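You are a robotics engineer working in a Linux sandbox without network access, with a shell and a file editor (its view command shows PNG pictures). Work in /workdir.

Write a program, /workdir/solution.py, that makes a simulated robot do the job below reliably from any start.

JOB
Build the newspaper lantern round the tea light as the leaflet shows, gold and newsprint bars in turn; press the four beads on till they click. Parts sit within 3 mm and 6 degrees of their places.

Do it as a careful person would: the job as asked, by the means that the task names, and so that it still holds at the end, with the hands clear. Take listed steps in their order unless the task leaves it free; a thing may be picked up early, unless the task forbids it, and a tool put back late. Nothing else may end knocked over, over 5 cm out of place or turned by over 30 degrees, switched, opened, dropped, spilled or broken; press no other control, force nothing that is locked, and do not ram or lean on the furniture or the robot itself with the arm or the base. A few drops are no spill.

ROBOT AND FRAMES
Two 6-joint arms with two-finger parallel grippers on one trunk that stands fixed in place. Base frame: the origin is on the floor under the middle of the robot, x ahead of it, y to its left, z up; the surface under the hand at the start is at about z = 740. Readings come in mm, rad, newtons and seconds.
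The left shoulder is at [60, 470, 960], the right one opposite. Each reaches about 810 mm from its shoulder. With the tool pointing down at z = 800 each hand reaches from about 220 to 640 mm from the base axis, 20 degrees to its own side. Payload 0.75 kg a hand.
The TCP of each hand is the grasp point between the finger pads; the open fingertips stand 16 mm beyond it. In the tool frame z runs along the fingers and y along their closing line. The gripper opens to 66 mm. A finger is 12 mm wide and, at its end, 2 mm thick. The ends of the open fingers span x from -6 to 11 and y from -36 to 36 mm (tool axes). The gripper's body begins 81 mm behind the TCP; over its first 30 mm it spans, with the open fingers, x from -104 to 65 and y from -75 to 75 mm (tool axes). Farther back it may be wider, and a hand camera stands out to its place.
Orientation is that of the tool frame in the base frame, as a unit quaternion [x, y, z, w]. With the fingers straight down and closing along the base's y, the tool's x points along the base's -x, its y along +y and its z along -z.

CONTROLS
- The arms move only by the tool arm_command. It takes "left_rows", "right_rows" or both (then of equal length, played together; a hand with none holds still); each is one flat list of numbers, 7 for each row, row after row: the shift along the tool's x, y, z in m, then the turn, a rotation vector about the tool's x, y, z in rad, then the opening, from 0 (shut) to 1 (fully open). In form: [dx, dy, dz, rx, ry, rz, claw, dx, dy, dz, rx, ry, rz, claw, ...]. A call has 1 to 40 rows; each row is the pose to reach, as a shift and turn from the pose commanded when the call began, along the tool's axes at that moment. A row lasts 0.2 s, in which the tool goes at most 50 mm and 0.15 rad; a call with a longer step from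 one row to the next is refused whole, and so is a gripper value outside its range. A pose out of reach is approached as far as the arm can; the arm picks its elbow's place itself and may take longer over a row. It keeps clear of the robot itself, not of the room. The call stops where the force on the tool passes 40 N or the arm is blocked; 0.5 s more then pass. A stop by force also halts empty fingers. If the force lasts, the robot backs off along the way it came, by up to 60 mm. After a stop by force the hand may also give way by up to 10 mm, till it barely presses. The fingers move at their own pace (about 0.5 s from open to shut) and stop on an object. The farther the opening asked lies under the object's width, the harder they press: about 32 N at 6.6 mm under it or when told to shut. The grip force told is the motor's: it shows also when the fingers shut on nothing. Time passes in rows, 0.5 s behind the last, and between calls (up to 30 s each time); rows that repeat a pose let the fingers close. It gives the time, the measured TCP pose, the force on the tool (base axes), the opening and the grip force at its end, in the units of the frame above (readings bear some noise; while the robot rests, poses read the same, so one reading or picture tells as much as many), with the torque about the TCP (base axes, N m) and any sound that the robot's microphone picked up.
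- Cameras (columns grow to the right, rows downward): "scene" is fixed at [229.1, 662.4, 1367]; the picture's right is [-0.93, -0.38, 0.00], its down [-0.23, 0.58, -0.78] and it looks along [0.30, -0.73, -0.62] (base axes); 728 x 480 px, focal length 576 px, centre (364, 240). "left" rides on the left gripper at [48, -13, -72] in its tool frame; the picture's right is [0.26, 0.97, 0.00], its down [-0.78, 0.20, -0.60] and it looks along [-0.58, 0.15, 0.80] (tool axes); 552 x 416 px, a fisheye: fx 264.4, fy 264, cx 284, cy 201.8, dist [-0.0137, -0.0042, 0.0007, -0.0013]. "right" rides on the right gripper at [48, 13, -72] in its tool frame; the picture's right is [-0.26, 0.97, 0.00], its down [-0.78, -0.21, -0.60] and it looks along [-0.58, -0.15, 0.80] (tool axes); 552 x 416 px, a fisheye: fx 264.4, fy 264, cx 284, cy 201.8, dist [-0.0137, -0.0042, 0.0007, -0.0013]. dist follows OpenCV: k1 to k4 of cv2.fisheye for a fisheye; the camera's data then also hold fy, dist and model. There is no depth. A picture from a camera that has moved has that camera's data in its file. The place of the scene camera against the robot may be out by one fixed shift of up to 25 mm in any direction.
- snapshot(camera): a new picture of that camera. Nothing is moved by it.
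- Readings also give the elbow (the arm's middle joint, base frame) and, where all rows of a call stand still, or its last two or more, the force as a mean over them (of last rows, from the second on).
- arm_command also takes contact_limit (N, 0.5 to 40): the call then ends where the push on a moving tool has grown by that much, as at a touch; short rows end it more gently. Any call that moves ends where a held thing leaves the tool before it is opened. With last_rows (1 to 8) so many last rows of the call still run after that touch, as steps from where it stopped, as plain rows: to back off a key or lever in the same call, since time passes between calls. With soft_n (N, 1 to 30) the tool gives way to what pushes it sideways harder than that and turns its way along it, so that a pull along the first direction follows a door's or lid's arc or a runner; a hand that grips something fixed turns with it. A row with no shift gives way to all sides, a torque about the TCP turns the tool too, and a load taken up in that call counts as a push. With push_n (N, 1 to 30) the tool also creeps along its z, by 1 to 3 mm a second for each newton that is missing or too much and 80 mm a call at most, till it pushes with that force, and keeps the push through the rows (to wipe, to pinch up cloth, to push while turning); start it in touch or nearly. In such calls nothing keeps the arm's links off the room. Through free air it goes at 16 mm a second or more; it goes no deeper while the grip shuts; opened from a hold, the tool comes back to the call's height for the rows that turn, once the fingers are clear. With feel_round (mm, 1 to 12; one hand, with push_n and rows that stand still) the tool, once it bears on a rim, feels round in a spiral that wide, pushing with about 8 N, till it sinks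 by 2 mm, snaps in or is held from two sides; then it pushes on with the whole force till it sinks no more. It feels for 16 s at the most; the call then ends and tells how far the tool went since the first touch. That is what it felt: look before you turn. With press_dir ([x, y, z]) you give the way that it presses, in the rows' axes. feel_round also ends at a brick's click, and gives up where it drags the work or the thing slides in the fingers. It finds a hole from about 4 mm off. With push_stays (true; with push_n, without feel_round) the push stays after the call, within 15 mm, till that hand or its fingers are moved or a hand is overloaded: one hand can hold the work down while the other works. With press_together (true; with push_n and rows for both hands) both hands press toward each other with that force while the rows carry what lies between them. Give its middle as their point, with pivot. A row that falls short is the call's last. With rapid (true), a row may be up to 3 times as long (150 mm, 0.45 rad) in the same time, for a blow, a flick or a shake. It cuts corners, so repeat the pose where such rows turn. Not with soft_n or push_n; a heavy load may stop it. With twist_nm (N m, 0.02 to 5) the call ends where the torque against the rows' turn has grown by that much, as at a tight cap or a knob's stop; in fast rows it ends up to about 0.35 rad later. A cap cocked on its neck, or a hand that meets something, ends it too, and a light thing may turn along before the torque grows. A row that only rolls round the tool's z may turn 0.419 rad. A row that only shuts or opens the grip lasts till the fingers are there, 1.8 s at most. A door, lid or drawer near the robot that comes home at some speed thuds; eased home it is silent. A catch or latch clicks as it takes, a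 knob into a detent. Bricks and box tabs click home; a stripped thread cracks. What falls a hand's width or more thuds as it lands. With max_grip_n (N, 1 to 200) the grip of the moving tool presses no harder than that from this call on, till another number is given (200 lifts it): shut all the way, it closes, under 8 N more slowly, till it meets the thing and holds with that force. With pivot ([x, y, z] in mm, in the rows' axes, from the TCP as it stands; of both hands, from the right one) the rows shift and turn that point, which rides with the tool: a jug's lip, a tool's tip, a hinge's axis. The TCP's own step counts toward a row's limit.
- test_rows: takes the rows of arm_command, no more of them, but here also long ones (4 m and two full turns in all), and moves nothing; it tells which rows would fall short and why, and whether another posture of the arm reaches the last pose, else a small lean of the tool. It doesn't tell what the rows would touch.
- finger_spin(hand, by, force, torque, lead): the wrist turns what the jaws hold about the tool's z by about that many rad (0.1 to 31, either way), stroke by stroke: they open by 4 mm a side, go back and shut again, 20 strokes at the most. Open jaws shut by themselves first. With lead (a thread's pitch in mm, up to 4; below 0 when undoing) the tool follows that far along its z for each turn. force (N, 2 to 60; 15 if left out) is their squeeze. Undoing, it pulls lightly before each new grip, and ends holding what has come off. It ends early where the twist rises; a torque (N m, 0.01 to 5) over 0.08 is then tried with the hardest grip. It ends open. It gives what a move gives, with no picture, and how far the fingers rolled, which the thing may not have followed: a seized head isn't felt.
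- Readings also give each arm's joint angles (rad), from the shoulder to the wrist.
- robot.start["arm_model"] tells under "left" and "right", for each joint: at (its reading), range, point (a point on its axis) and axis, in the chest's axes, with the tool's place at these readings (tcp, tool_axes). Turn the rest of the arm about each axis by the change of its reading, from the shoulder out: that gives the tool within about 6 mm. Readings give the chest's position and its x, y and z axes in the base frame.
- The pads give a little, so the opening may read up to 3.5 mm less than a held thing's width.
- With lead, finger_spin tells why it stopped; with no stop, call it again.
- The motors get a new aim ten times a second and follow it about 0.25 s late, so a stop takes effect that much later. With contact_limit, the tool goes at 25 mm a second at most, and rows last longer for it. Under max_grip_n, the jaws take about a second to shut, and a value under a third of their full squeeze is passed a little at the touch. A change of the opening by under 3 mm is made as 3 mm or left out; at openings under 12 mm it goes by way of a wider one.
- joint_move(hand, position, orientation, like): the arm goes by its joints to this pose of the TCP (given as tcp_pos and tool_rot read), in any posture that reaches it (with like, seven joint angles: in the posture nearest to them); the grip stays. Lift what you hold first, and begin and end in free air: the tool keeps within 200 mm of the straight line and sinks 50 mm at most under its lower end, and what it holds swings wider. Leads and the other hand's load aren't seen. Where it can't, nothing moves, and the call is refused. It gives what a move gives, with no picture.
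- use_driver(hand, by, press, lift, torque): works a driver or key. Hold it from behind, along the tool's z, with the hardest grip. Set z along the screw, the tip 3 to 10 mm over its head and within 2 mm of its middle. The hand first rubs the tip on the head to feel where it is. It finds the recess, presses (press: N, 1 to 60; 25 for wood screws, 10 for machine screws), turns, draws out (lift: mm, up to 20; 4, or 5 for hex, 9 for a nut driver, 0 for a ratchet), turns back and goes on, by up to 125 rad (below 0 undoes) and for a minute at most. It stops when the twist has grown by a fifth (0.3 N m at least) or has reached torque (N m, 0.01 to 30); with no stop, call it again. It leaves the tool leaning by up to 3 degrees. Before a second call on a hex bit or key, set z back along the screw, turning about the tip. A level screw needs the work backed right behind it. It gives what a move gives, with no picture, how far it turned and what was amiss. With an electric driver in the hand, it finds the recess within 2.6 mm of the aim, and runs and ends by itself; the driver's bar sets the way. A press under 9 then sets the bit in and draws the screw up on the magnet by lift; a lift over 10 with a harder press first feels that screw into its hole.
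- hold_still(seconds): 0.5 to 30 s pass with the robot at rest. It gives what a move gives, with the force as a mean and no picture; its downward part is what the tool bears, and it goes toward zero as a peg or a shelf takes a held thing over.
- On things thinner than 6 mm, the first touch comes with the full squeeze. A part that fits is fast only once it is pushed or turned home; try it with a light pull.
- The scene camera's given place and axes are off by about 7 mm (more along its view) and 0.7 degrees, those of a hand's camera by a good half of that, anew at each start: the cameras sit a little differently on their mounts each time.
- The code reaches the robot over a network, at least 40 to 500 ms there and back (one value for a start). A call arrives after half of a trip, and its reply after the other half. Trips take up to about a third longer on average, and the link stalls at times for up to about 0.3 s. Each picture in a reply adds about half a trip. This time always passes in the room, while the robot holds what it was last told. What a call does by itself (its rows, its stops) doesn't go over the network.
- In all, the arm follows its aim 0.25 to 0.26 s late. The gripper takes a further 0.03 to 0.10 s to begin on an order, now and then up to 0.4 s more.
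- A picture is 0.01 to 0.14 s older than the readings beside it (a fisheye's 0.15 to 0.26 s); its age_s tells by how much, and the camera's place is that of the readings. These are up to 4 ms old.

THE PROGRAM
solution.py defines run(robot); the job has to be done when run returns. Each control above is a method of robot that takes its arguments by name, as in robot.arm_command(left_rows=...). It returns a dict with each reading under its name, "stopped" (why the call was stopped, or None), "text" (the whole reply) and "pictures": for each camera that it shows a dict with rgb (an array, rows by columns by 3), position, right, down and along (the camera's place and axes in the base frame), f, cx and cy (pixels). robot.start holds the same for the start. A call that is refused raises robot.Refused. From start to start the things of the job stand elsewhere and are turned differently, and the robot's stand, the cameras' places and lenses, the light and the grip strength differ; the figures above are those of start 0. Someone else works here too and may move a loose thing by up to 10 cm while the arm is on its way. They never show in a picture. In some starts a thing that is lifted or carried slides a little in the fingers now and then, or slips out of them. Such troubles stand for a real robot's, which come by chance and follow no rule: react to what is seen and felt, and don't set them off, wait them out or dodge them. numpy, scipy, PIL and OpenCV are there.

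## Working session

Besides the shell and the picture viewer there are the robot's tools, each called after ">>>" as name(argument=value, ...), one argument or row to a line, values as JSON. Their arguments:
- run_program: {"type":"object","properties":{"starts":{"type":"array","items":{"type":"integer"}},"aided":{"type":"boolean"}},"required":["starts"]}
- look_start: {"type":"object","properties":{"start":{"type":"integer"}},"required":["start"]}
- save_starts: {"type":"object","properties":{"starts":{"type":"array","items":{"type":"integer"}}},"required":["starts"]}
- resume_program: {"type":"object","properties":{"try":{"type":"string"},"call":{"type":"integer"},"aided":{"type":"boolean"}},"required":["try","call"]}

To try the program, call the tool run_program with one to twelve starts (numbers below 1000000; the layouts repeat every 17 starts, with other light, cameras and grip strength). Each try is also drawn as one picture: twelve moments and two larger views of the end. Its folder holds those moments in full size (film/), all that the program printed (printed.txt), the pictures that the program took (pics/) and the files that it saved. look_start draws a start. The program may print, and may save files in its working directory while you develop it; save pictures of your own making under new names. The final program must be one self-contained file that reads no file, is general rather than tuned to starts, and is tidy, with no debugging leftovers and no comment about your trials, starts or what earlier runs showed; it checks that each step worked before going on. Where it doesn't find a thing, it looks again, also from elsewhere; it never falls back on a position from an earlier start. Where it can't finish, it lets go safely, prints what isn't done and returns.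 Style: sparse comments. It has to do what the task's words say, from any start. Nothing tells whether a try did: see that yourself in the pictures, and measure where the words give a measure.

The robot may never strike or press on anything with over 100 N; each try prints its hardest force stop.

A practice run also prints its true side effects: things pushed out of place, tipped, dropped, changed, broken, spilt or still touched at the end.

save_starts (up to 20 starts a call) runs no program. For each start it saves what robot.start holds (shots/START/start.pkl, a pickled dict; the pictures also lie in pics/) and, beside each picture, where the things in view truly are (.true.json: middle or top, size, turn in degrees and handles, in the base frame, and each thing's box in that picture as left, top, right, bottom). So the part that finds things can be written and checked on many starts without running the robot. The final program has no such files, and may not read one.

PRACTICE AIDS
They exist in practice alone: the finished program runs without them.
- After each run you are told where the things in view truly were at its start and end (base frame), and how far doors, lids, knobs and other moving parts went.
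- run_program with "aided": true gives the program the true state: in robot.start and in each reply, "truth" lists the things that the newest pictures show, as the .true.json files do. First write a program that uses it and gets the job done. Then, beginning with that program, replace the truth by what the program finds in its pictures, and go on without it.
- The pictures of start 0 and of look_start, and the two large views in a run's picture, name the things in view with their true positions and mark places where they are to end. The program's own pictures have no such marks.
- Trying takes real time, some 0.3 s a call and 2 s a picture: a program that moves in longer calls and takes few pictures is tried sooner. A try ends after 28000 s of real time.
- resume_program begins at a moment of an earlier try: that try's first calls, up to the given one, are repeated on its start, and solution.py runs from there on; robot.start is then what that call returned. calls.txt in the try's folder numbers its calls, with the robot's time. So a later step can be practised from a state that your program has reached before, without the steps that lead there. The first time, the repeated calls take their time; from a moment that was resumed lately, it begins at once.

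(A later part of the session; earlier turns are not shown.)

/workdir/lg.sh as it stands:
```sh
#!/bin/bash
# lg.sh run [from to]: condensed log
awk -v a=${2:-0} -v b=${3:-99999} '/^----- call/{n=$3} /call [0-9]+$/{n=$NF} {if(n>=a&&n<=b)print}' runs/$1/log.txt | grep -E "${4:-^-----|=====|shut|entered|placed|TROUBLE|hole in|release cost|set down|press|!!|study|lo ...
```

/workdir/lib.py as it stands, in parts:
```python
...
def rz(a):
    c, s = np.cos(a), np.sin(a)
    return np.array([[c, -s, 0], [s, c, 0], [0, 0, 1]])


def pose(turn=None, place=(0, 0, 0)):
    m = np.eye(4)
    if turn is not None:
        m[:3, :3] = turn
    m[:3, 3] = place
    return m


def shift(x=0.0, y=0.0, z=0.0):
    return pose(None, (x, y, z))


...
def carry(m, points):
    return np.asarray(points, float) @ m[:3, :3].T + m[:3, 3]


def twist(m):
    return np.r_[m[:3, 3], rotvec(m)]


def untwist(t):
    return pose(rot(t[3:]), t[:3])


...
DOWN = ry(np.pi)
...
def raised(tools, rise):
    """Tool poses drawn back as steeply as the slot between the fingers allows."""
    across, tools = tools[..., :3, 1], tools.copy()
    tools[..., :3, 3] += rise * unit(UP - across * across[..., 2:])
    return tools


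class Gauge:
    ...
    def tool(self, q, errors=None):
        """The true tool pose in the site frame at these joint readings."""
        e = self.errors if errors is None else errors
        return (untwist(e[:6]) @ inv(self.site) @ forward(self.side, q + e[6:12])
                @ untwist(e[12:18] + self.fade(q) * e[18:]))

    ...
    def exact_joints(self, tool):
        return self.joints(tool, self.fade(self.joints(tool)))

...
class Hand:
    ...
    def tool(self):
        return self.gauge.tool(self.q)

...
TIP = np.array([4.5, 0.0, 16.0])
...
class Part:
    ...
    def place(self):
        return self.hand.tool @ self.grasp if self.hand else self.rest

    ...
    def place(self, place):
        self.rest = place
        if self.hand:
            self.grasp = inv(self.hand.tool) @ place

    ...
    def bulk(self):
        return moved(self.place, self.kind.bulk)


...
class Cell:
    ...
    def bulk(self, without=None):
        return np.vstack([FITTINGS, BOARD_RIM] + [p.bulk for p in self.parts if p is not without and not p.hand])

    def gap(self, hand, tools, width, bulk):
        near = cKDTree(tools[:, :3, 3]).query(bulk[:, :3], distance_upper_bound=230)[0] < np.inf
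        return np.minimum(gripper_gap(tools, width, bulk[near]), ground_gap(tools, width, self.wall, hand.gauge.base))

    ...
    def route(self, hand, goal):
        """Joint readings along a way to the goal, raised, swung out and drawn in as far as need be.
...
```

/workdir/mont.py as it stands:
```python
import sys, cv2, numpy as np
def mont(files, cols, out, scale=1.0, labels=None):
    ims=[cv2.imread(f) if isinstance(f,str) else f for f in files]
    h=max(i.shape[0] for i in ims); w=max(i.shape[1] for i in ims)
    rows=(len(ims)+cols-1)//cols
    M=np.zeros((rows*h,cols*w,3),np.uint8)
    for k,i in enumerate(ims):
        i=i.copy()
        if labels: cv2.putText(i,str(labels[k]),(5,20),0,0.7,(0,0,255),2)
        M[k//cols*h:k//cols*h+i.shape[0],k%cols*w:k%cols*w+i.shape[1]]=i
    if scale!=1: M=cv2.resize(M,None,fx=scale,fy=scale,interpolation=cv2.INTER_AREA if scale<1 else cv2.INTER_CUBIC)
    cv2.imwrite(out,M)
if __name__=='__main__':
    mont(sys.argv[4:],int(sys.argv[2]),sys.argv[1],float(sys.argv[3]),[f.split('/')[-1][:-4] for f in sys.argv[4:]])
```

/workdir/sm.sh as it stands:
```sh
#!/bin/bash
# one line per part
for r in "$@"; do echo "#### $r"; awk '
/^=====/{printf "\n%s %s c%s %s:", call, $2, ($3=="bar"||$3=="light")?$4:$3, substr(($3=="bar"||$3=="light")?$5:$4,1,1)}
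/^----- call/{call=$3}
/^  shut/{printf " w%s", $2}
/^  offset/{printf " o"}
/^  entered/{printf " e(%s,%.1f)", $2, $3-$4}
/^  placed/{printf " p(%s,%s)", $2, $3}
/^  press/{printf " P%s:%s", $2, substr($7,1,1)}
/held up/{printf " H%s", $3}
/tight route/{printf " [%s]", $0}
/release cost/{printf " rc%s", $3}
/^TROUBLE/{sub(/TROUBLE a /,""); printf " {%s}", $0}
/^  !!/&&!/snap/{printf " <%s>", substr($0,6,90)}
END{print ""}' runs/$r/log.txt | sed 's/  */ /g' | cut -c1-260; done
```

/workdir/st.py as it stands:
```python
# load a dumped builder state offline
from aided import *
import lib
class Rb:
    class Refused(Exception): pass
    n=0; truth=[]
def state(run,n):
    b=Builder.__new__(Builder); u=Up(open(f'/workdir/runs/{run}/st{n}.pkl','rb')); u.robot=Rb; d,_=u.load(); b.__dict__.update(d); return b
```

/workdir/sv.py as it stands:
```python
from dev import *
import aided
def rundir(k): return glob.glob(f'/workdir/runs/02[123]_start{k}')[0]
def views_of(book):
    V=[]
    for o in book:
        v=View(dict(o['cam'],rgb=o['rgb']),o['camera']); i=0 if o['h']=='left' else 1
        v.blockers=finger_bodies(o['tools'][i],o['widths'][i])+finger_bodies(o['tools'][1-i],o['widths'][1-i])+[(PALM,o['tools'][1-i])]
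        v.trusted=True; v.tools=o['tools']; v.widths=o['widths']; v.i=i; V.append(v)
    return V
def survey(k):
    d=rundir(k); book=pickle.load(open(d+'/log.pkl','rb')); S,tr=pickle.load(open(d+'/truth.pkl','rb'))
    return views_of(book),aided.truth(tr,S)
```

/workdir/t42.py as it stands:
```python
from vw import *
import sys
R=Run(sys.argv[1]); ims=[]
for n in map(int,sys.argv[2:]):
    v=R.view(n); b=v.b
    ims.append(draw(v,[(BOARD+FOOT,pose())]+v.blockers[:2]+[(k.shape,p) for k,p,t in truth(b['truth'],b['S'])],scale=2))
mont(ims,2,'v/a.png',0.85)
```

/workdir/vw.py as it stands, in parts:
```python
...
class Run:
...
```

```bash
cd /workdir; ./sm.sh 032_start79; ./lg.sh 032_start79 128 180 'fit|TRUE|placed|entered|TROUBLE|look|foot|vantage|settle|held|!!|=====|shut|there|release|offset' | cut -c1-150
```

```text
#### 032_start79

24 tea c0.3 r: {tea light is not where it was}
30 tea c0.2 r: w35.8 rc0.7 o e(1.31,-3.3) p(0.09,-0.71)
53 gold c0.1 r: w4.8 rc0.0 o o o e(0.76,-8.5) p(1.89,0.11)
88 gold c1.5 r: w4.8 rc0.8 o o o e(0.77,-10.5) p(1.24,0.58)
117 newsprint c0.1 r: w4.8 rc0.0 o e(0.77,-9.8) p(0.68,1.4)
140 newsprint c5.3 r: <148 arm_command stopped in row 9 (right hand): the force on the tool passed its limit at 4> {TROUBLE stopped in row 9 (right hand): the force on the tool passed its limit at 40 N (the readings are from after the stop); the commanded pose
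148 newsprint c2.0 l: w4.8 rc1.2 o e(1.44,-12.4) p(0.0,0.0) {newsprint bar did not stay in its place}
182 newsprint c5.9 r: H25.0 {newsprint bar could not be reached}
194 newsprint c1.4 r: w4.8 rc1.0 {newsprint bar is not as it should be in the fingers} rc1.1 {newsprint bar is not as it should be in the fingers} rc1.1 {newsprint bar was set down}
231 newsprint c5.4 r: H11.52 {newsprint bar could not be reached}
247 newsprint c0.8 r: w4.8 rc0.3 {newsprint bar is not as it should be in the fingers} rc0.3 {newsprint bar is not as it should be in the fingers} rc0.3 {newsprint bar was set down}
273 newsprint c5.5 r: w5.0 rc1.1 H7.48 {newsprint bar was set down}
294 newsprint c0.8 r: w4.8 rc0.3 o o {newsprint bar is not as it should be in the fingers} rc0.9 {newsprint bar is not as it should be in the fingers} rc0.9 {newsprint bar was set down}
335 newsprint c0.8 r: w4.8 rc0.3 {newsprint bar is not as it should be in the fingers} rc0.3 {newsprint bar is not as it should be in the fingers} rc0.7 {newsprint bar was set down}
365 newsprint c1.9 r: <378 arm_command stopped in row 7 (right hand): the force on the tool passed its limit at 4> {TROUBLE stopped in row 7 (right hand): the force on the tool passed its limit at 40 N (the readings are from after the stop); the commanded pose
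379 newsprint c1.8 r: H7.61 {newsprint bar could not be reached}
 [ -0.4 -41.25 112.35] TRUE [ -1. -42. 112.] yaw 0 tilt 0 call 128
 foot [-0.04 -0.03 0. -0. 0. -0.02] part [ -0.4 -41.25 112.35 -0.21 -0.96 -0.27]
 settle [0.13 1.56 0.18]
 settle [-0.56 -0.18 0.34]
 look left [ 0.17 -0.14 -0.12 -0.01 0. -0.01] 0.92 205
 look right [ 0.13 0.21 -0.06 -0.01 0.02 -0.02] 0.94 96
 fit newsprint bar [-0.01 0.13 1.1 -0.64 0.68 -0.3 ] 0.68 106
 [ -0.9 -42.32 102.94] TRUE [ -1. -43. 101.] yaw 0 tilt 1 call 132
 fit newsprint bar [-0.01 0.15 1.09 -0.69 0.65 -0.26] 0.68 107
 [ -0.9 -42.3 102.93] TRUE [ -1. -43. 101.] yaw 0 tilt 1 call 132
 fit newsprint bar [-0.02 0.13 1.11 -0.63 0.68 -0.29] 0.68 106
 [ -0.9 -42.31 102.95] TRUE [ -1. -43. 101.] yaw 0 tilt 1 call 132
 fit newsprint bar [-0.01 0.13 1.09 -0.64 0.67 -0.3 ] 0.68 106
 [ -0.9 -42.32 102.94] TRUE [ -1. -43. 101.] yaw 0 tilt 1 call 132
 foot [-0.01 -0.04 -0. -0. -0. -0.02] part [ -0.9 -42.3 102.93 -0.54 0.75 -0.46]
 offset [ 1.16 64.59] moved [-0.06 -0.24 -1.04]
 look left [ 0.07 -0.03 -0.05 -0.01 -0.01 -0.02] 0.91 199
 look right [-0.04 0.13 -0.15 0. 0.01 -0.01] 0.9 72
 fit newsprint bar [ 0.12 -0.04 0.03 -0.56 -0.25 -0.23] 0.73 117
 [ 0.56 -42.32 87.85] TRUE [ 0. -43. 86.] yaw 1 tilt 1 call 135
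 fit newsprint bar [ 0.13 -0.03 0.05 -0.59 -0.3 -0.2 ] 0.73 118
 [ 0.56 -42.31 87.86] TRUE [ 0. -43. 86.] yaw 1 tilt 1 call 135
 fit newsprint bar [ 0.12 -0.04 0.04 -0.56 -0.26 -0.23] 0.73 117
 [ 0.56 -42.32 87.85] TRUE [ 0. -43. 86.] yaw 1 tilt 1 call 135
 fit newsprint bar [ 0.12 -0.05 0.06 -0.51 -0.31 -0.24] 0.73 117
 [ 0.56 -42.33 87.88] TRUE [ 0. -43. 86.] yaw 1 tilt 1 call 135
 foot [-0.02 -0.02 0. -0. -0. -0. ] part [ 0.56 -42.31 87.86 -0.33 -0.4 -0.17]
 entered 0.77 49.21 59.0
 look left [-0.16 0.14 0.03 -0. -0.04 0.06] 0.93 221
 look right [ 0.4 -0.24 0.4 0.01 0.03 0.1 ] 0.91 156
 fit newsprint bar [ 0.06 -0.33 0.99 -1.25 0.36 0.32] 0.91 140
 [ 0.04 -42.35 39.99] TRUE [ 0. -43. 39.] yaw 1 tilt 0 call 140
 placed 0.68 1.4
 vantage right 1.1 [0.41 0.87 1.02 0.71 1.06 2.83]
 look right [ 0.13 0.16 0.31 0.04 0.08 -0.07] 0.99 235
 vantage right 1.59 [ 0.81 0.78 1.14 -0.32 0.95 2.23]
 look right [ 0.17 0.38 -0.34 -0.12 0.02 0.1 ] 0.91 182
 lies newsprint bar [104. -18. 7.] yaw 67 tilt 0 TRUE [104. -17. 7.] yaw -113 tilt 0
===== newsprint bar 5.3 right 0 [104. -18. 7. -0. 0. 1.18] [-18. 0. -2.23 0. -0.6 0. ]
 look right [0. 0. 0. 0. 0. 0.] 0.49 61
 fit newsprint bar [ 0.9 -0.19 0.01 0. -0. -0.36] 0.67 64
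 [104.52 -17.24 7.01] TRUE [104. -17. 7.] yaw -113 tilt 0 call 147
 !! 148 arm_command stopped in row 9 (right hand): the force on the tool passed its limit at 40 N (the readings are from after the stop); the commande
TROUBLE stopped in row 9 (right hand): the force on the tool passed its limit at 40 N (the readings are from after the stop); the commanded pose is no
===== newsprint bar 2.0 left 0 [-94.4 156. 7. 0. 0. -0.01] [ 0. 0. -2.65 0. 0.5 0. ]
 look left [-0. -0.04 0.07 -0.02 0.08 0.06] 1.0 132
 fit newsprint bar [-0.96 -0.39 0.03 -0.01 0. 0.74] 0.91 131
 [-95.37 155.62 7.03] TRUE [-95. 155. 7.] yaw 0 tilt 0 call 150
 settle [-0.02 -1.03 0.12]
 settle [ 0.08 0.11 -0.02]
 look left [-0.09 -0.07 0.14 0.03 -0. 0.01] 1.0 84
 fit newsprint bar [ 0.02 -0.17 0.03 -0.01 0. 0.06] 0.84 166
 [-95.34 155.45 7.06] TRUE [-95. 155. 7.] yaw 0 tilt 0 call 153
 there -1.58 2.44 1
 shut 4.8 [ 0.3 0.07 -0.12 -0.08 -0.46 -0.2 ]
 release cost 1.2 True
 vantage right 2.61 [0.28 0.9 1.27 1.37 1.52 0.23]
 look left [0. 0. 0. 0. 0. 0.] 0.48 69
 look right [0. 0. 0. 0. 0. 0.] 0.39 103
 fit newsprint bar [-0.36 0.14 0.56 0.3 -0. -0.67] 0.52 80
 [ 1.15 39.36 108.46] TRUE [ 1. 39. 108.] yaw -180 tilt 1 call 160
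 fit newsprint bar [-0.36 0.14 0.56 0.3 -0. -0.67] 0.52 80
 [ 1.15 39.37 108.46] TRUE [ 1. 39. 108.] yaw -180 tilt 1 call 160
 fit newsprint bar [-0.28 0.13 0.54 0.28 -0.05 -0.66] 0.53 80
 [ 1.07 39.37 108.45] TRUE [ 1. 39. 108.] yaw -180 tilt 1 call 160
 fit newsprint bar [-0.28 0.13 0.54 0.28 -0.05 -0.67] 0.52 80
 [ 1.07 39.37 108.45] TRUE [ 1. 39. 108.] yaw -180 tilt 1 call 160
 foot [ 0.05 0.05 0. -0. 0. -0. ] part [ 1.07 39.37 108.45 0.67 0.96 178.61]
 settle [ 0.34 -1. -3.12]
 settle [-0.08 0.28 -1.21]
 look left [0. 0. 0. 0. 0. 0.] 0.44 64
 look right [0. 0. 0. 0. 0. 0.] 0.37 98
 fit newsprint bar [-0.09 0.09 0.2 0.19 0.07 0.03] 0.54 85
 [ -0.69 41.91 100.17] TRUE [-1. 42. 99.] yaw -180 tilt 1 call 164
 fit newsprint bar [-0.09 0.09 0.2 0.19 0.07 0.04] 0.55 85
 [ -0.69 41.91 100.17] TRUE [-1. 42. 99.] yaw -180 tilt 1 call 164
 fit newsprint bar [-0.09 0.09 0.2 0.19 0.08 0.03] 0.55 85
 [ -0.69 41.91 100.17] TRUE [-1. 42. 99.] yaw -180 tilt 1 call 164
 fit newsprint bar [-0.09 0.09 0.2 0.18 0.07 0.04] 0.54 85
 [ -0.68 41.91 100.18] TRUE [-1. 42. 99.] yaw -180 tilt 1 call 164
 foot [ 0.06 0.03 0. -0. 0. -0. ] part [ -0.69 41.91 100.17 1.13 0.32 179.02]
 offset [ 0.82 61.78] moved [-0.07 0.04 -0.18]
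 look left [0. 0. 0. 0. 0. 0.] 0.34 46
 look right [0. 0. 0. 0. 0. 0.] 0.43 115
 fit newsprint bar [ 0.02 0.09 -0.18 0.02 -0.34 0.13] 0.53 93
 [-1.38 42.21 84.64] TRUE [-2. 42. 84.] yaw -180 tilt 1 call 167
 fit newsprint bar [ 0.02 0.09 -0.18 0.02 -0.34 0.14] 0.53 93
 [-1.38 42.21 84.64] TRUE [-2. 42. 84.] yaw -180 tilt 1 call 167
 fit newsprint bar [ 0.02 0.09 -0.18 0.01 -0.34 0.13] 0.54 94
 [-1.38 42.21 84.64] TRUE [-2. 42. 84.] yaw -180 tilt 1 call 167
 fit newsprint bar [ 0.02 0.09 -0.18 0.02 -0.33 0.13] 0.53 93
 [-1.39 42.21 84.64] TRUE [-2. 42. 84.] yaw -180 tilt 1 call 167
 foot [-0.03 -0. 0. 0. -0. 0.03] part [ -1.38 42.21 84.64 -1.68 0.74 -178.97]
 entered 1.44 46.56 59.0
 look left [0. 0. 0. 0. 0. 0.] 0.48 92
 look right [0. 0. 0. 0. 0. 0.] 0.51 136
 fit newsprint bar [-0.5 0.11 -1.25 0.01 -1.24 -0.2 ] 0.03 5
 [ 0.44 41.88 37.75] TRUE [-3. 42. 7.] yaw -180 tilt 0 call 172
 vantage left 0.38 [ 0.68 0.74 1.17 0.48 0.95 -1.12]
 look left [0. 0. 0. 0. 0. 0.] 0.43 81
 vantage right 0.82 [ 0.7 0.76 1. 0.26 1.2 -0.93]
 look right [0. 0. 0. 0. 0. 0.] 0.51 105
 fit newsprint bar [ 0.26 -0.28 -2.18 0.02 2.26 -0.59] 0.06 11
 [-0.31 42.28 36.82] TRUE [-3. 42. 7.] yaw -180 tilt 0 call 177
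 placed 0.0 0.0
 lose TRUE [-3. 42. 7.] yaw -180 tilt 0
TROUBLE a newsprint bar did not stay in its place
 vantage left 0.6 [0.6 0.79 0.98 0.42 1.13 2.03]
 look left [ 0.02 -0.02 0.13 0.04 -0.01 -0.01] 0.6 133
 vantage left 0.43 [0.93 0.66 1.12 0.12 1.35 1.68]
 look left [ 0.14 0.09 -0.19 0.02 -0. 0.01] 0.7 111
 lies newsprint bar [257.9 148.2 -2. ] yaw 17 tilt 90 TRUE [104. -17. 7.] yaw -113 tilt 0
```

View /workdir/runs/032_start79/film.png

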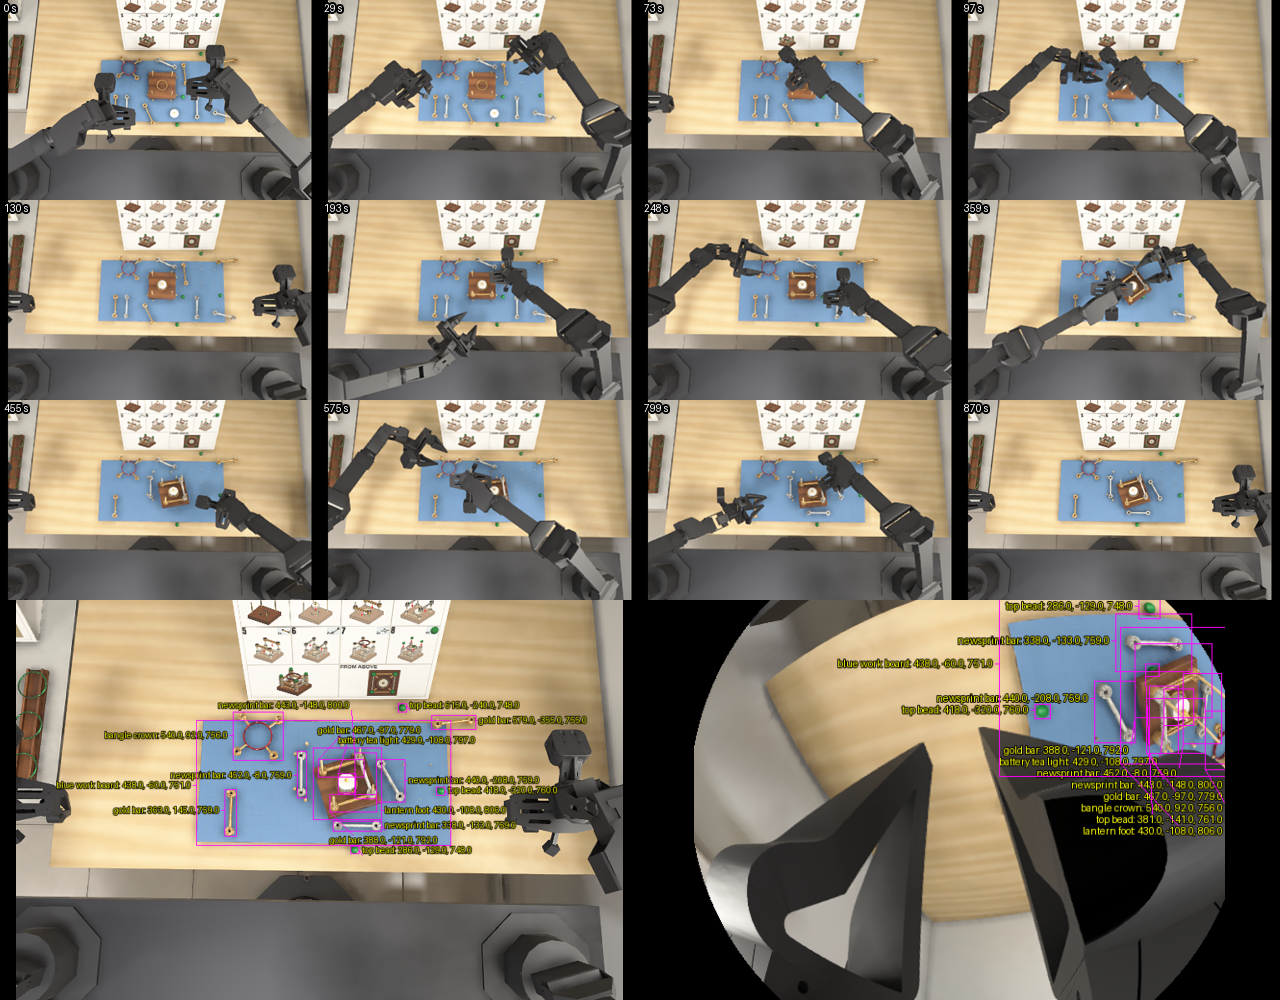

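```bash
cd /workdir && sed -n 140,151p runs/032_start79/calls.txt; grep -n '!! 148' runs/032_start79/log.txt | cut -c1-500; python - <<'E'
from vw import *
R=Run('032_start79')
for n in R.by:
    if 138<n<152:
        b=R.by[n]; print(n,b['h'],[(t['centre'],t['yaw'],t['tilt']) for t in b['truth'] if t['name']=='lantern foot'], twist(b['tools'][1]))
E
python t42.py 032_start79 142 145 147 150
```

```text
140 282.6 s snapshot
141 290.3 s arm_command
142 290.8 s snapshot
143 296.3 s arm_command
144 299.8 s arm_command
145 300.4 s snapshot
146 307.3 s arm_command
147 307.9 s snapshot
148 310.8 s arm_command
149 318.0 s arm_command
150 318.5 s snapshot
151 321.0 s arm_command
345:  !! 148 arm_command stopped in row 9 (right hand): the force on the tool passed its limit at 40 N (the readings are from after the stop); the commanded pose is now the measured one []
139 left [([458.0, -60.0, 797.0], -90.0, 0)] [  5.38 -44.29 124.42   0.03  -3.04  -0.03]
140 right [([458.0, -60.0, 797.0], -90.0, 0)] [  5.2  -44.36 125.08   0.03  -3.04  -0.03]
142 right [([458.0, -60.0, 797.0], -90.0, 0)] [105.08 -65.67  97.67  -2.46  -0.55  -0.18]
145 right [([458.0, -60.0, 797.0], -90.0, 0)] [ 45.81 -13.69  96.31   1.63   2.27   0.36]
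147 right [([506.0, -91.0, 843.0], -90.0, 50)] [ 99.72 -37.21  74.18  -1.42   2.16   0.44]
150 left [([493.0, -96.0, 843.0], -65.0, 49)] [118.41 -36.27  79.83  -1.35   2.1    0.44]
```

View /workdir/v/a.png

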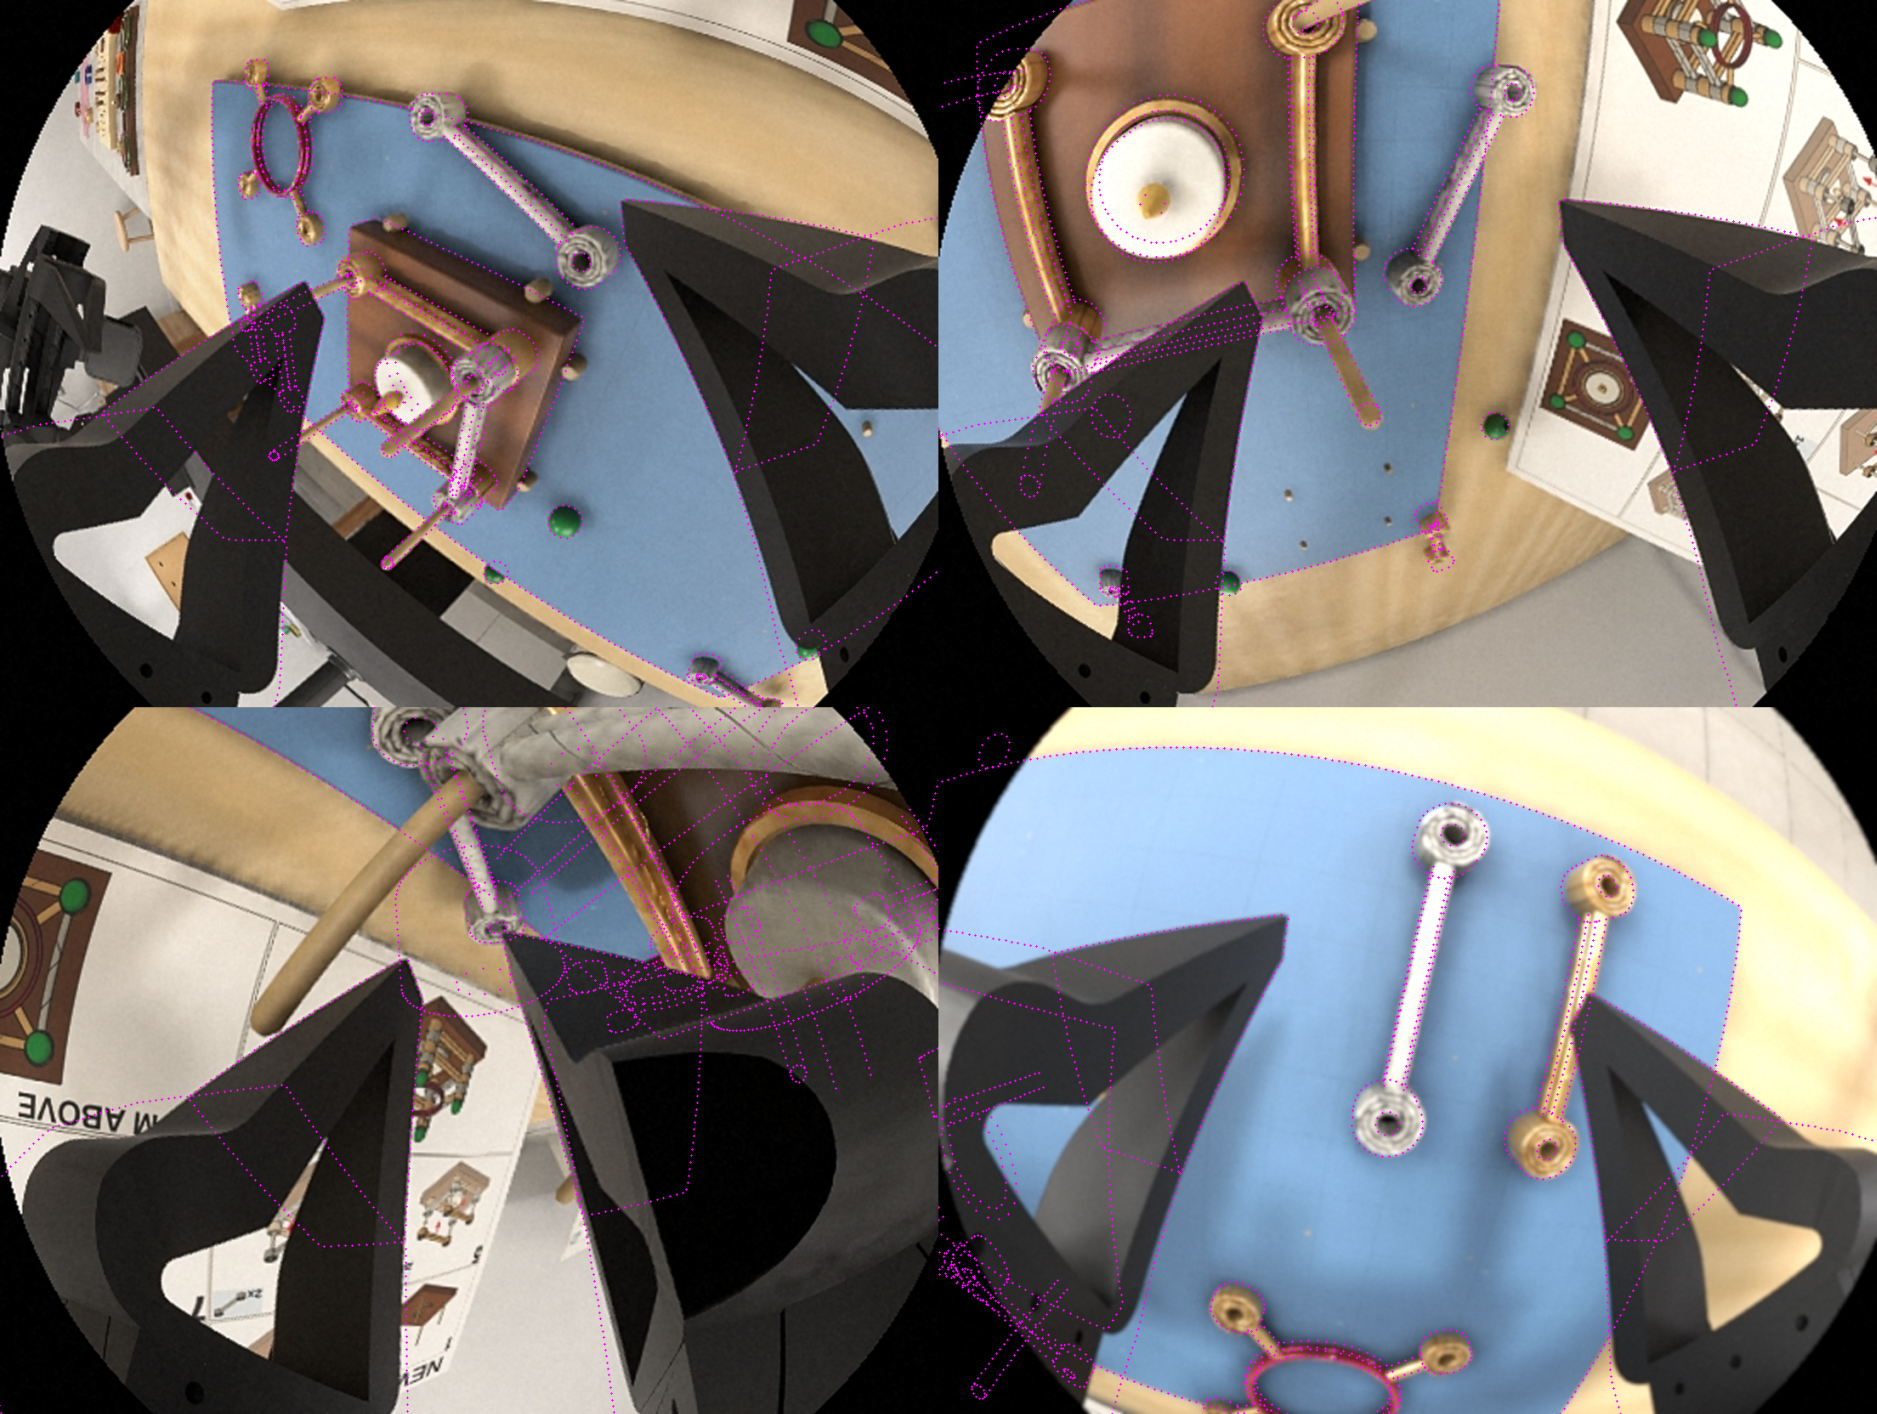

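```bash
cd /workdir && cat > t53.py <<'E'
from st import *
from vw import Run
R=Run('032_start79'); b=state('032_start79',140); h=b.hands[1]
A,B=R.by[145]['tools'][1],R.by[147]['tools'][1]
part=min(b.parts,key=lambda p:np.linalg.norm(p.place[:3,3]-[104,-18,7]))
part.place=pose(rz(1.18),(104,-18,7))
goal=raised(part.place@untwist(np.array([-18,0,-2.23,0,-0.6,0]))@pose(DOWN)@shift(*-TIP),42)
print(twist(goal),twist(B))
h.q=h.gauge.exact_joints(A); h.width=66; h.opening=19
path,spare=b.route(h,h.gauge.exact_joints(goal)); print(spare,len(path))
T=np.array([h.gauge.tool(q) for q in np.vstack([h.q,path])]); bulk=b.bulk()
for t,q,*g in zip(T,np.vstack([h.q,path]),*[b.gap(h,T,w,bulk) for w in (66,40,19)]): print(carry(t,TIP),q,np.array(g))
E
python t53.py
```

```text
[ 95.12 -39.56  62.52  -1.45   2.17   0.45] [ 99.72 -37.21  74.18  -1.42   2.16   0.44]
[0.11 2.  ] 18
[50.89 -9.16 81.14] [ 0.81  0.77  1.16 -0.32  0.94  2.23] [17.04 17.04 17.04]
[ 49.96 -10.23  75.62] [ 0.8   0.77  1.16 -0.26  0.93  2.04] [13.7  12.77 12.77]
[ 49.3  -11.19  70.65] [ 0.78  0.77  1.17 -0.21  0.91  1.86] [10.87  8.41  8.41]
[ 48.93 -12.09  66.22] [ 0.76  0.77  1.18 -0.16  0.89  1.68] [7.49 3.85 3.85]
[ 48.91 -12.93  62.31] [ 0.75  0.78  1.18 -0.1   0.88  1.49] [ 4.05 -0.16 -0.95]
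[ 49.28 -13.75  58.88] [ 0.73  0.78  1.19 -0.05  0.86  1.31] [ 1.06 -3.47 -5.98]
[ 50.07 -14.56  55.91] [0.71 0.78 1.19 0.   0.84 1.13] [-0.2  -4.67 -8.19]
[ 51.31 -15.4   53.37] [0.7  0.78 1.2  0.06 0.83 0.94] [-2.25 -4.63 -8.43]
[ 53.03 -16.29  51.24] [0.68 0.78 1.21 0.11 0.81 0.76] [-2.16 -4.07 -7.82]
[ 55.23 -17.26  49.48] [0.67 0.79 1.21 0.16 0.8  0.58] [ 0.36 -0.89 -6.29]
[ 57.93 -18.34  48.08] [0.65 0.79 1.22 0.21 0.78 0.39] [ 5.19  3.32 -2.07]
[ 61.15 -19.56  47.  ] [0.63 0.79 1.23 0.27 0.76 0.21] [10.28  7.97  2.47]
[ 64.87 -20.94  46.23] [0.62 0.79 1.23 0.32 0.75 0.03] [15.19 12.17  6.85]
[ 69.09 -22.52  45.74] [ 0.6   0.79  1.24  0.37  0.73 -0.15] [15.79 10.58  0.08]
[ 73.8  -24.34  45.51] [ 0.58  0.8   1.25  0.43  0.71 -0.34] [15.5   3.14 -6.1 ]
[ 78.99 -26.42  45.52] [ 0.57  0.8   1.25  0.48  0.7  -0.52] [ 8.23 -4.76 -7.25]
[ 84.63 -28.81  45.74] [ 0.55  0.8   1.26  0.53  0.68 -0.7 ] [ 0.19 -9.27 -2.53]
[ 90.69 -31.54  46.17] [ 0.54  0.8   1.27  0.59  0.67 -0.89] [-7.74 -4.9   5.27]
[ 97.14 -34.64  46.77] [ 0.52  0.81  1.27  0.64  0.65 -1.07] [-8.14  2.51 12.68]
```

```bash
cd /workdir && cat dry.py; grep -h 'tight route' runs/03[12]*/log.txt runs/027*/log.txt | head -30; ./sm.sh 032_start69 032_start71 032_start75
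```

```text
# kinematic dry run of the planner on detected layouts
from sv import *
import sys,time,lib
from aided import flog,LOG
class R:
    class Refused(Exception): pass
class H(Hand):
    def jump(s,q): s.q=s.aim=q; s.synced=True
    def follow(s,path,**k): s.q=s.aim=path[-1]; s.stopped=None; s.width=s.expect if s.load else s.opening; return True
    def send(s,aims,**k): s.clicked=True; return True
    def grip(s,o,f=0): s.opening=o; s.width=o or s.expect
class Dry(Builder):
    def look(s,h,*a): 
        class V: camera=h.tool@h.mount
        return V
    def confirm(s,p,h): return 1
    def study(s,p): p.studied=True; list(s.close_views(p.place,4 if p.kind is BEAD else 2))
    def fit(s,b,V,*a):
        class F:
            place=b.place; cover=1; count=50
            def hole_signs(turn=np.eye(3)):
                hole=-b.place[:3,2]
                return np.exp(50*(NORMALS@(hole@turn)-1))*(unit(V[0].camera[:3,3]-b.place[:3,3])@hole>0.4)
        return F
    def measure(s,h): pass
    def pick(s,part,c,hand,hold,grip):
        hand.expect=np.mean(hold.widths) if hold is not ASKEW else 4.8+7*np.sqrt(1-grip[1,1]**2)*(abs(grip[1,1])<0.9)
        super().pick(part,c,hand,hold,grip); hand.width=hand.expect
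    def secure(s,p):
        if p.kind is BEAD: s.press(p,0,14)
        p.done=True
    def survey(s):
        s.stale=False; p=s.lost.pop(); s.parts.append(p); P=p.place
        if p.kind is not BEAD: p.place=resting(p.kind,spot_of(P)[None],0)[0]
        elif P[2,2]>0.8: p.place=shift(*P[:2,3],7)
def quiet(*a):
    if (a[0]=='=====' and (a[2]>4.9 or a[4])) or (a[0]=='  release cost' and a[1]>3) or a[0] in('  set down','  tight route') or (a[0]=='TROUBLE' and 'set down' not in str(a[1])): flog(*a[:6])
for k in map(int,sys.argv[1:]):
    V,T=survey(k); r=R(); r.start=pickle.load(open(f'shots/{k}/start.pkl','rb')); S,_=pickle.load(open(rundir(k)+'/truth.pkl','rb'))
    GOLD_BAR.clear=0.45; b=Builder(r); LOG[0]=None; b.close_views=lambda p,n=2:V; t=time.time(); b.in_vain=2; b.search(V,True); LOG[0]=sys.stdout
    print('#### layout',k,len(b.parts),[(round(np.degrees(np.arccos(p.place[2,2]))),min((x for x in T if x[0] is BEAD),key=lambda x:np.linalg.norm(x[1][:3,3]-p.place[:3,3]))[2]) for p in b.parts if p.kind is BEAD],'%.0fs'%(time.time()-t))
    b.__class__=Dry; del b.close_views; b.lost=[]
    for h in b.hands: h.__class__=H; h.gauge=Gauge(h.side,S)
    lib.log=quiet; t=time.time()
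    try: b.build()
    except Trouble as e: print('GAVE UP',e)
    print('%.0fs'%(time.time()-t)); lib.log=flog
  tight route [ -6.58 141.66]
  tight route [ 4.53 -3.87]
  tight route [-3.13 -4.6 ]
  tight route [ -3.57 380.55]
  tight route [-2.19 -3.81]
  tight route [-2.09 -0.89]
  tight route [-3.72  0.18]
  tight route [-1.77 -2.14]
  tight route [-3.83 93.98]
  tight route [-3.87 95.07]
  tight route [16.09 -4.03]
  tight route [ -2.87 369.19]
  tight route [ 3.38 -2.22]
#### 032_start69

24 tea c0.2 r: w35.8 rc0.1 o e(0.92,-3.7) p(0.62,-0.53)
45 gold c0.1 r: w4.9 rc0.0 o o e(0.88,-11.0) p(0.53,0.46)
71 gold c1.4 r: w4.9 rc0.8 o e(2.26,-9.1) p(0.45,0.7)
101 newsprint c0.3 r: w4.9 rc0.2 o o e(1.05,-2.4) e(1.22,-13.0) p(0.81,1.63)
135 newsprint c1.3 r: w4.9 rc0.9 o e(0.51,-10.5) p(0.7,2.27)
160 gold c0.7 r: w4.9 rc0.4 o o o e(0.59,-9.6) p(1.89,2.0)
191 gold c1.6 l: w4.9 rc0.9 o e(0.76,-11.1) p(0.75,1.48)
213 newsprint c0.7 r: w4.9 rc0.0 o e(0.65,-8.3) p(0.88,1.24)
243 newsprint c2.3 l: w4.9 rc0.5 o e(0.44,-8.7) p(0.9,1.78)
270 crown c3.7 l: w3.2 rc1.3 o o e(0.61,-9.8) p(0.27,1.91)
301 bead c0.4 r: w16.5 rc0.5 o e(0.47,-6.0) p(0.27,3.25) P0:F {bead is not home} p(1.7,2.74) P12:T
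371 bead c0.6 l: w16.9 rc0.2 o e(0.99,-4.7) p(0.56,2.5) P0:T
423 bead c12.5 r: H2.35 w16.8 rc0.0 {bead was set down}
454 bead c0.8 r: w16.8 rc1.1 o o o e(1.09,-5.6) p(0.69,2.05) P0:T
515 bead c12.8 r: w16.5 rcinf {bead was set down}
533 bead c20.5 r: w16.6 rcinf {bead was set down}
554 bead c24.5 r: w16.9 rcinf {bead was set down}
577 bead c31.6 r: w16.8 rcinf {bead was set down}
598 bead c36.3 r: w16.4 rcinf {bead was set down}
618 bead c2.3 r: w16.5 rc0.1 o e(1.44,-0.6) e(0.81,-6.3) p(0.42,2.84) P0:T
#### 032_start71

 bead c0.7 r: w16.9 {bead was set down}
49 tea c0.2 r: w36.0 rc0.4 o o e(1.1,-2.7) p(0.81,-0.96)
80 gold c0.1 r: w5.0 rc0.0 [ tight route [ 4.53 -3.87]] o o o e(0.98,-9.1) p(1.22,0.09)
111 gold c2.1 r: w5.0 rc1.0 o o o e(1.02,-10.6) p(0.94,0.63)
151 newsprint c0.1 r: w5.0 rc0.0 o e(0.48,-12.0) p(1.01,0.96)
180 newsprint c2.2 l: w5.0 rc1.1 o o o e(0.82,-11.4) p(0.58,1.12)
218 gold c0.1 r: w5.0 rc0.0 o o o e(0.35,-9.5) p(1.09,0.81)
257 gold c0.5 r: w5.0 rc0.1 o o o e(1.63,-5.5) p(1.21,1.68)
294 newsprint c0.1 r: w5.0 rc0.0 o o e(0.18,-9.1) p(0.62,1.11)
327 newsprint c1.6 l: w5.0 rc0.4 o e(0.92,-13.1) p(0.27,0.85)
350 crown c3.7 l: w3.5 rc0.1 o o o e(1.58,-10.4) p(1.4,1.22)
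390 bead c0.4 r: w16.4 rc0.0 o o o e(1.47,-4.6) p(1.24,2.53) P0:T
450 bead c0.4 r: w16.1 rc0.1 o e(1.13,-3.6) p(0.71,2.62) P0:T
501 bead c0.5 r: w16.0 rc0.8 o o o e(2.95,0.0) {bead does not go into its place} rc2.3 {bead was set down}
556 bead c0.4 r: w16.8 rc0.1 o o o e(1.28,-5.9) p(0.3,2.39) P0:T
619 bead c10.5 r: w16.7 rc0.9 {bead was set down}
649 bead c0.9 r: w16.6 rc0.3 o e(0.21,-5.2) p(0.54,2.73) P0:T
#### 032_start75

24 tea c0.6 r: H1.79 w35.3 rc0.1 o e(0.67,-4.6) p(0.82,-0.12)
58 gold c0.1 r: w4.9 rc0.0 [ tight route [-3.13 -4.6 ]] o e(0.86,-8.1) p(1.53,0.21)
81 gold c1.2 r: w4.9 rc0.9 o o o e(1.96,-9.2) p(1.82,2.07)
117 newsprint c0.1 r: w4.9 rc0.0 o o e(0.97,-8.6) p(0.5,1.01)
143 newsprint c2.4 l: w4.9 rc1.4 o e(1.64,-1.7) e(1.01,-15.8) p(1.31,1.35)
176 gold c0.8 r: w4.9 rc0.2 o o o e(1.0,-5.5) p(0.59,1.17)
210 gold c1.8 l: w4.9 rc1.0 o e(1.05,-9.5) p(0.59,1.47)
238 newsprint c0.8 r: w4.9 rc0.2 o o o e(1.66,-8.7) p(0.89,1.08)
271 newsprint c1.8 l: w4.9 rc0.4 o e(0.87,-10.0) p(1.12,1.66)
296 crown c3.8 l: w3.4 rc0.1 o e(1.86,-10.4) p(1.58,1.76)
326 bead c0.4 r: w16.3 rc0.3 o e(1.84,-3.4) p(0.32,3.14) P0:T
379 bead c0.4 r: w16.3 rc0.1 o e(1.76,-0.3) e(0.69,-5.2) p(0.48,3.45) P0:T
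449 bead c0.5 r: w16.3 rc1.0 o e(1.83,-3.3) p(1.2,3.73) P0:T
505 bead c1.6 r: w16.3 rc0.9 o o o e(3.05,0.8) {bead does not go into its place} rc1.3 o o o e(3.91,2.0) {bead does not go into its place} rc2.3 {bead was set down}
587 bead c1.1 r: [ tight route [ -3.57 380.55]] w16.3 rc0.8 o e(0.94,-1.4) e(0.68,-5.5) p(0.18,3.11) P0:T
```

```bash
cd /workdir && ./lg.sh 032_start69 515 630 '=====|lies|hole in|set down|lose|release cost|there|shut' | cut -c1-150
```

```text
===== bead 12.8 right 0 [ 107.3 -317.23 -2.86 -1.27 1.49 0. ] [ 2.53 1.46 0.68 0.47 -1.75 0.37]
 there -0.29 3.07 1
 shut 16.5 [ 0.29 0.65 -0.07 0.22 0.02 -0.16]
 hole in tool [ 0.95 0.09 -0.28] expected [ 0.97 0. -0.23]
 release cost inf True
 set down 8.9 [ -45. -200. 8.7 0.33 1.24 -0.67]
 lose TRUE [ -31. -206. 8.] yaw -52 tilt 180
TROUBLE a bead was set down
 lies bead [ -31.13 -206. 8.66] yaw -156 tilt 176 TRUE [ -31. -206. 8.] yaw -52 tilt 180
 lies bead [ -31.1 -206.05 9.63] yaw -138 tilt 176 TRUE [ -31. -206. 8.] yaw -52 tilt 180
===== bead 20.5 right 0 [ -31.1 -206.05 9.63 -1.11 2.86 0. ] [ 1.43 1.43 2.21 0.93 -2.25 0.36]
 there 0.68 3.75 1
 shut 16.6 [-0.67 0.81 -0.75 -0.11 0.11 0.07]
 hole in tool [ 0.57 0.35 -0.74] expected [ 0.67 0. -0.74]
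 release cost inf True
 set down 10.6 [ -45. -200. 8.7 1.04 1.36 -1.29]
 lose TRUE [ -38. -204. 8.] yaw -93 tilt 131
TROUBLE a bead was set down
 lies bead [ -37.42 -203.95 7.96] yaw -173 tilt 90 TRUE [ -38. -204. 8.] yaw -93 tilt 131
 lies bead [ -37.9 -203.62 9.42] yaw -51 tilt 135 TRUE [ -38. -204. 8.] yaw -93 tilt 131
===== bead 24.5 right 0 [ -37.9 -203.62 9.42 2.06 -1.16 0. ] [-2.11 -2.11 0.24 -1.84 -0.76 -1.7 ]
 there 1.02 3.49 1
 shut 16.9 [-1.02 0.5 -0.49 0.61 -0. 0.24]
 hole in tool [ 0.99 -0.14 -0.07] expected [ 1. -0. -0.08]
 release cost inf True
 set down 8.3 [ -45. -200. 8.7 0.23 1.24 -0.35]
 lose TRUE [ -33. -201. 8.] yaw -4 tilt 153
TROUBLE a bead was set down
 lies bead [ -33.35 -201.72 8.44] yaw 132 tilt 158 TRUE [ -33. -202. 8.] yaw -5 tilt 155
 lies bead [ -33.34 -201.85 9.42] yaw 131 tilt 157 TRUE [ -33. -202. 8.] yaw -5 tilt 155
===== bead 31.6 right 0 [ -33.34 -201.85 9.42 1.1 2.52 0. ] [ 1.83 -1.83 1.51 -0.82 -1.97 -0.47]
 there 0.16 1.37 1
 shut 16.8 [-0.17 0.52 1.63 0.23 -0.14 0.08]
 hole in tool [ 0.84 -0.04 -0.54] expected [ 0.86 -0. -0.5 ]
 release cost inf True
 set down 8.8 [ -45. -200. 8.7 0.68 1.21 -0.83]
 lose TRUE [ -42. -205. 8.] yaw -85 tilt 131
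TROUBLE a bead was set down
 lies bead [ -42.34 -204.86 7.96] yaw 67 tilt 134 TRUE [ -42. -205. 8.] yaw -85 tilt 131
 lies bead [ -42.65 -204.58 9.31] yaw 62 tilt 133 TRUE [ -42. -205. 8.] yaw -85 tilt 131
===== bead 36.3 right 0 [ -42.65 -204.58 9.31 1.87 1.37 0. ] [ 1.5 -2.59 0.24 -0.86 -1.48 -0.79]
 there 1.2 2.77 1
 shut 16.4 [-1.18 -0.11 0.23 -0.13 0.25 -0.09]
 hole in tool [ 0.98 -0.05 -0.17] expected [ 1. 0. -0.08]
 release cost inf True
 set down 8.8 [ -45. -200. 8.7 -1.03 1.09 1.46]
 lose TRUE [ -45. -195. 9.] yaw 6 tilt 91
TROUBLE a bead was set down
 lies bead [ -45.76 -195.56 7.69] yaw 121 tilt 77 TRUE [ -45. -195. 9.] yaw 6 tilt 91
 lies bead [ -45.65 -195.99 9.16] yaw 0 tilt 94 TRUE [ -45. -195. 9.] yaw 6 tilt 91
===== bead 2.3 right 0 [ -45.65 -195.99 9.16 -1.64 -0.01 -0. ] [ 0. 2.35 -1.86 0.7 0.7 -1.45]
 there 0.82 2.28 1
 shut 16.5 [-0.84 1.03 0.72 0. -0.37 0.22]
```

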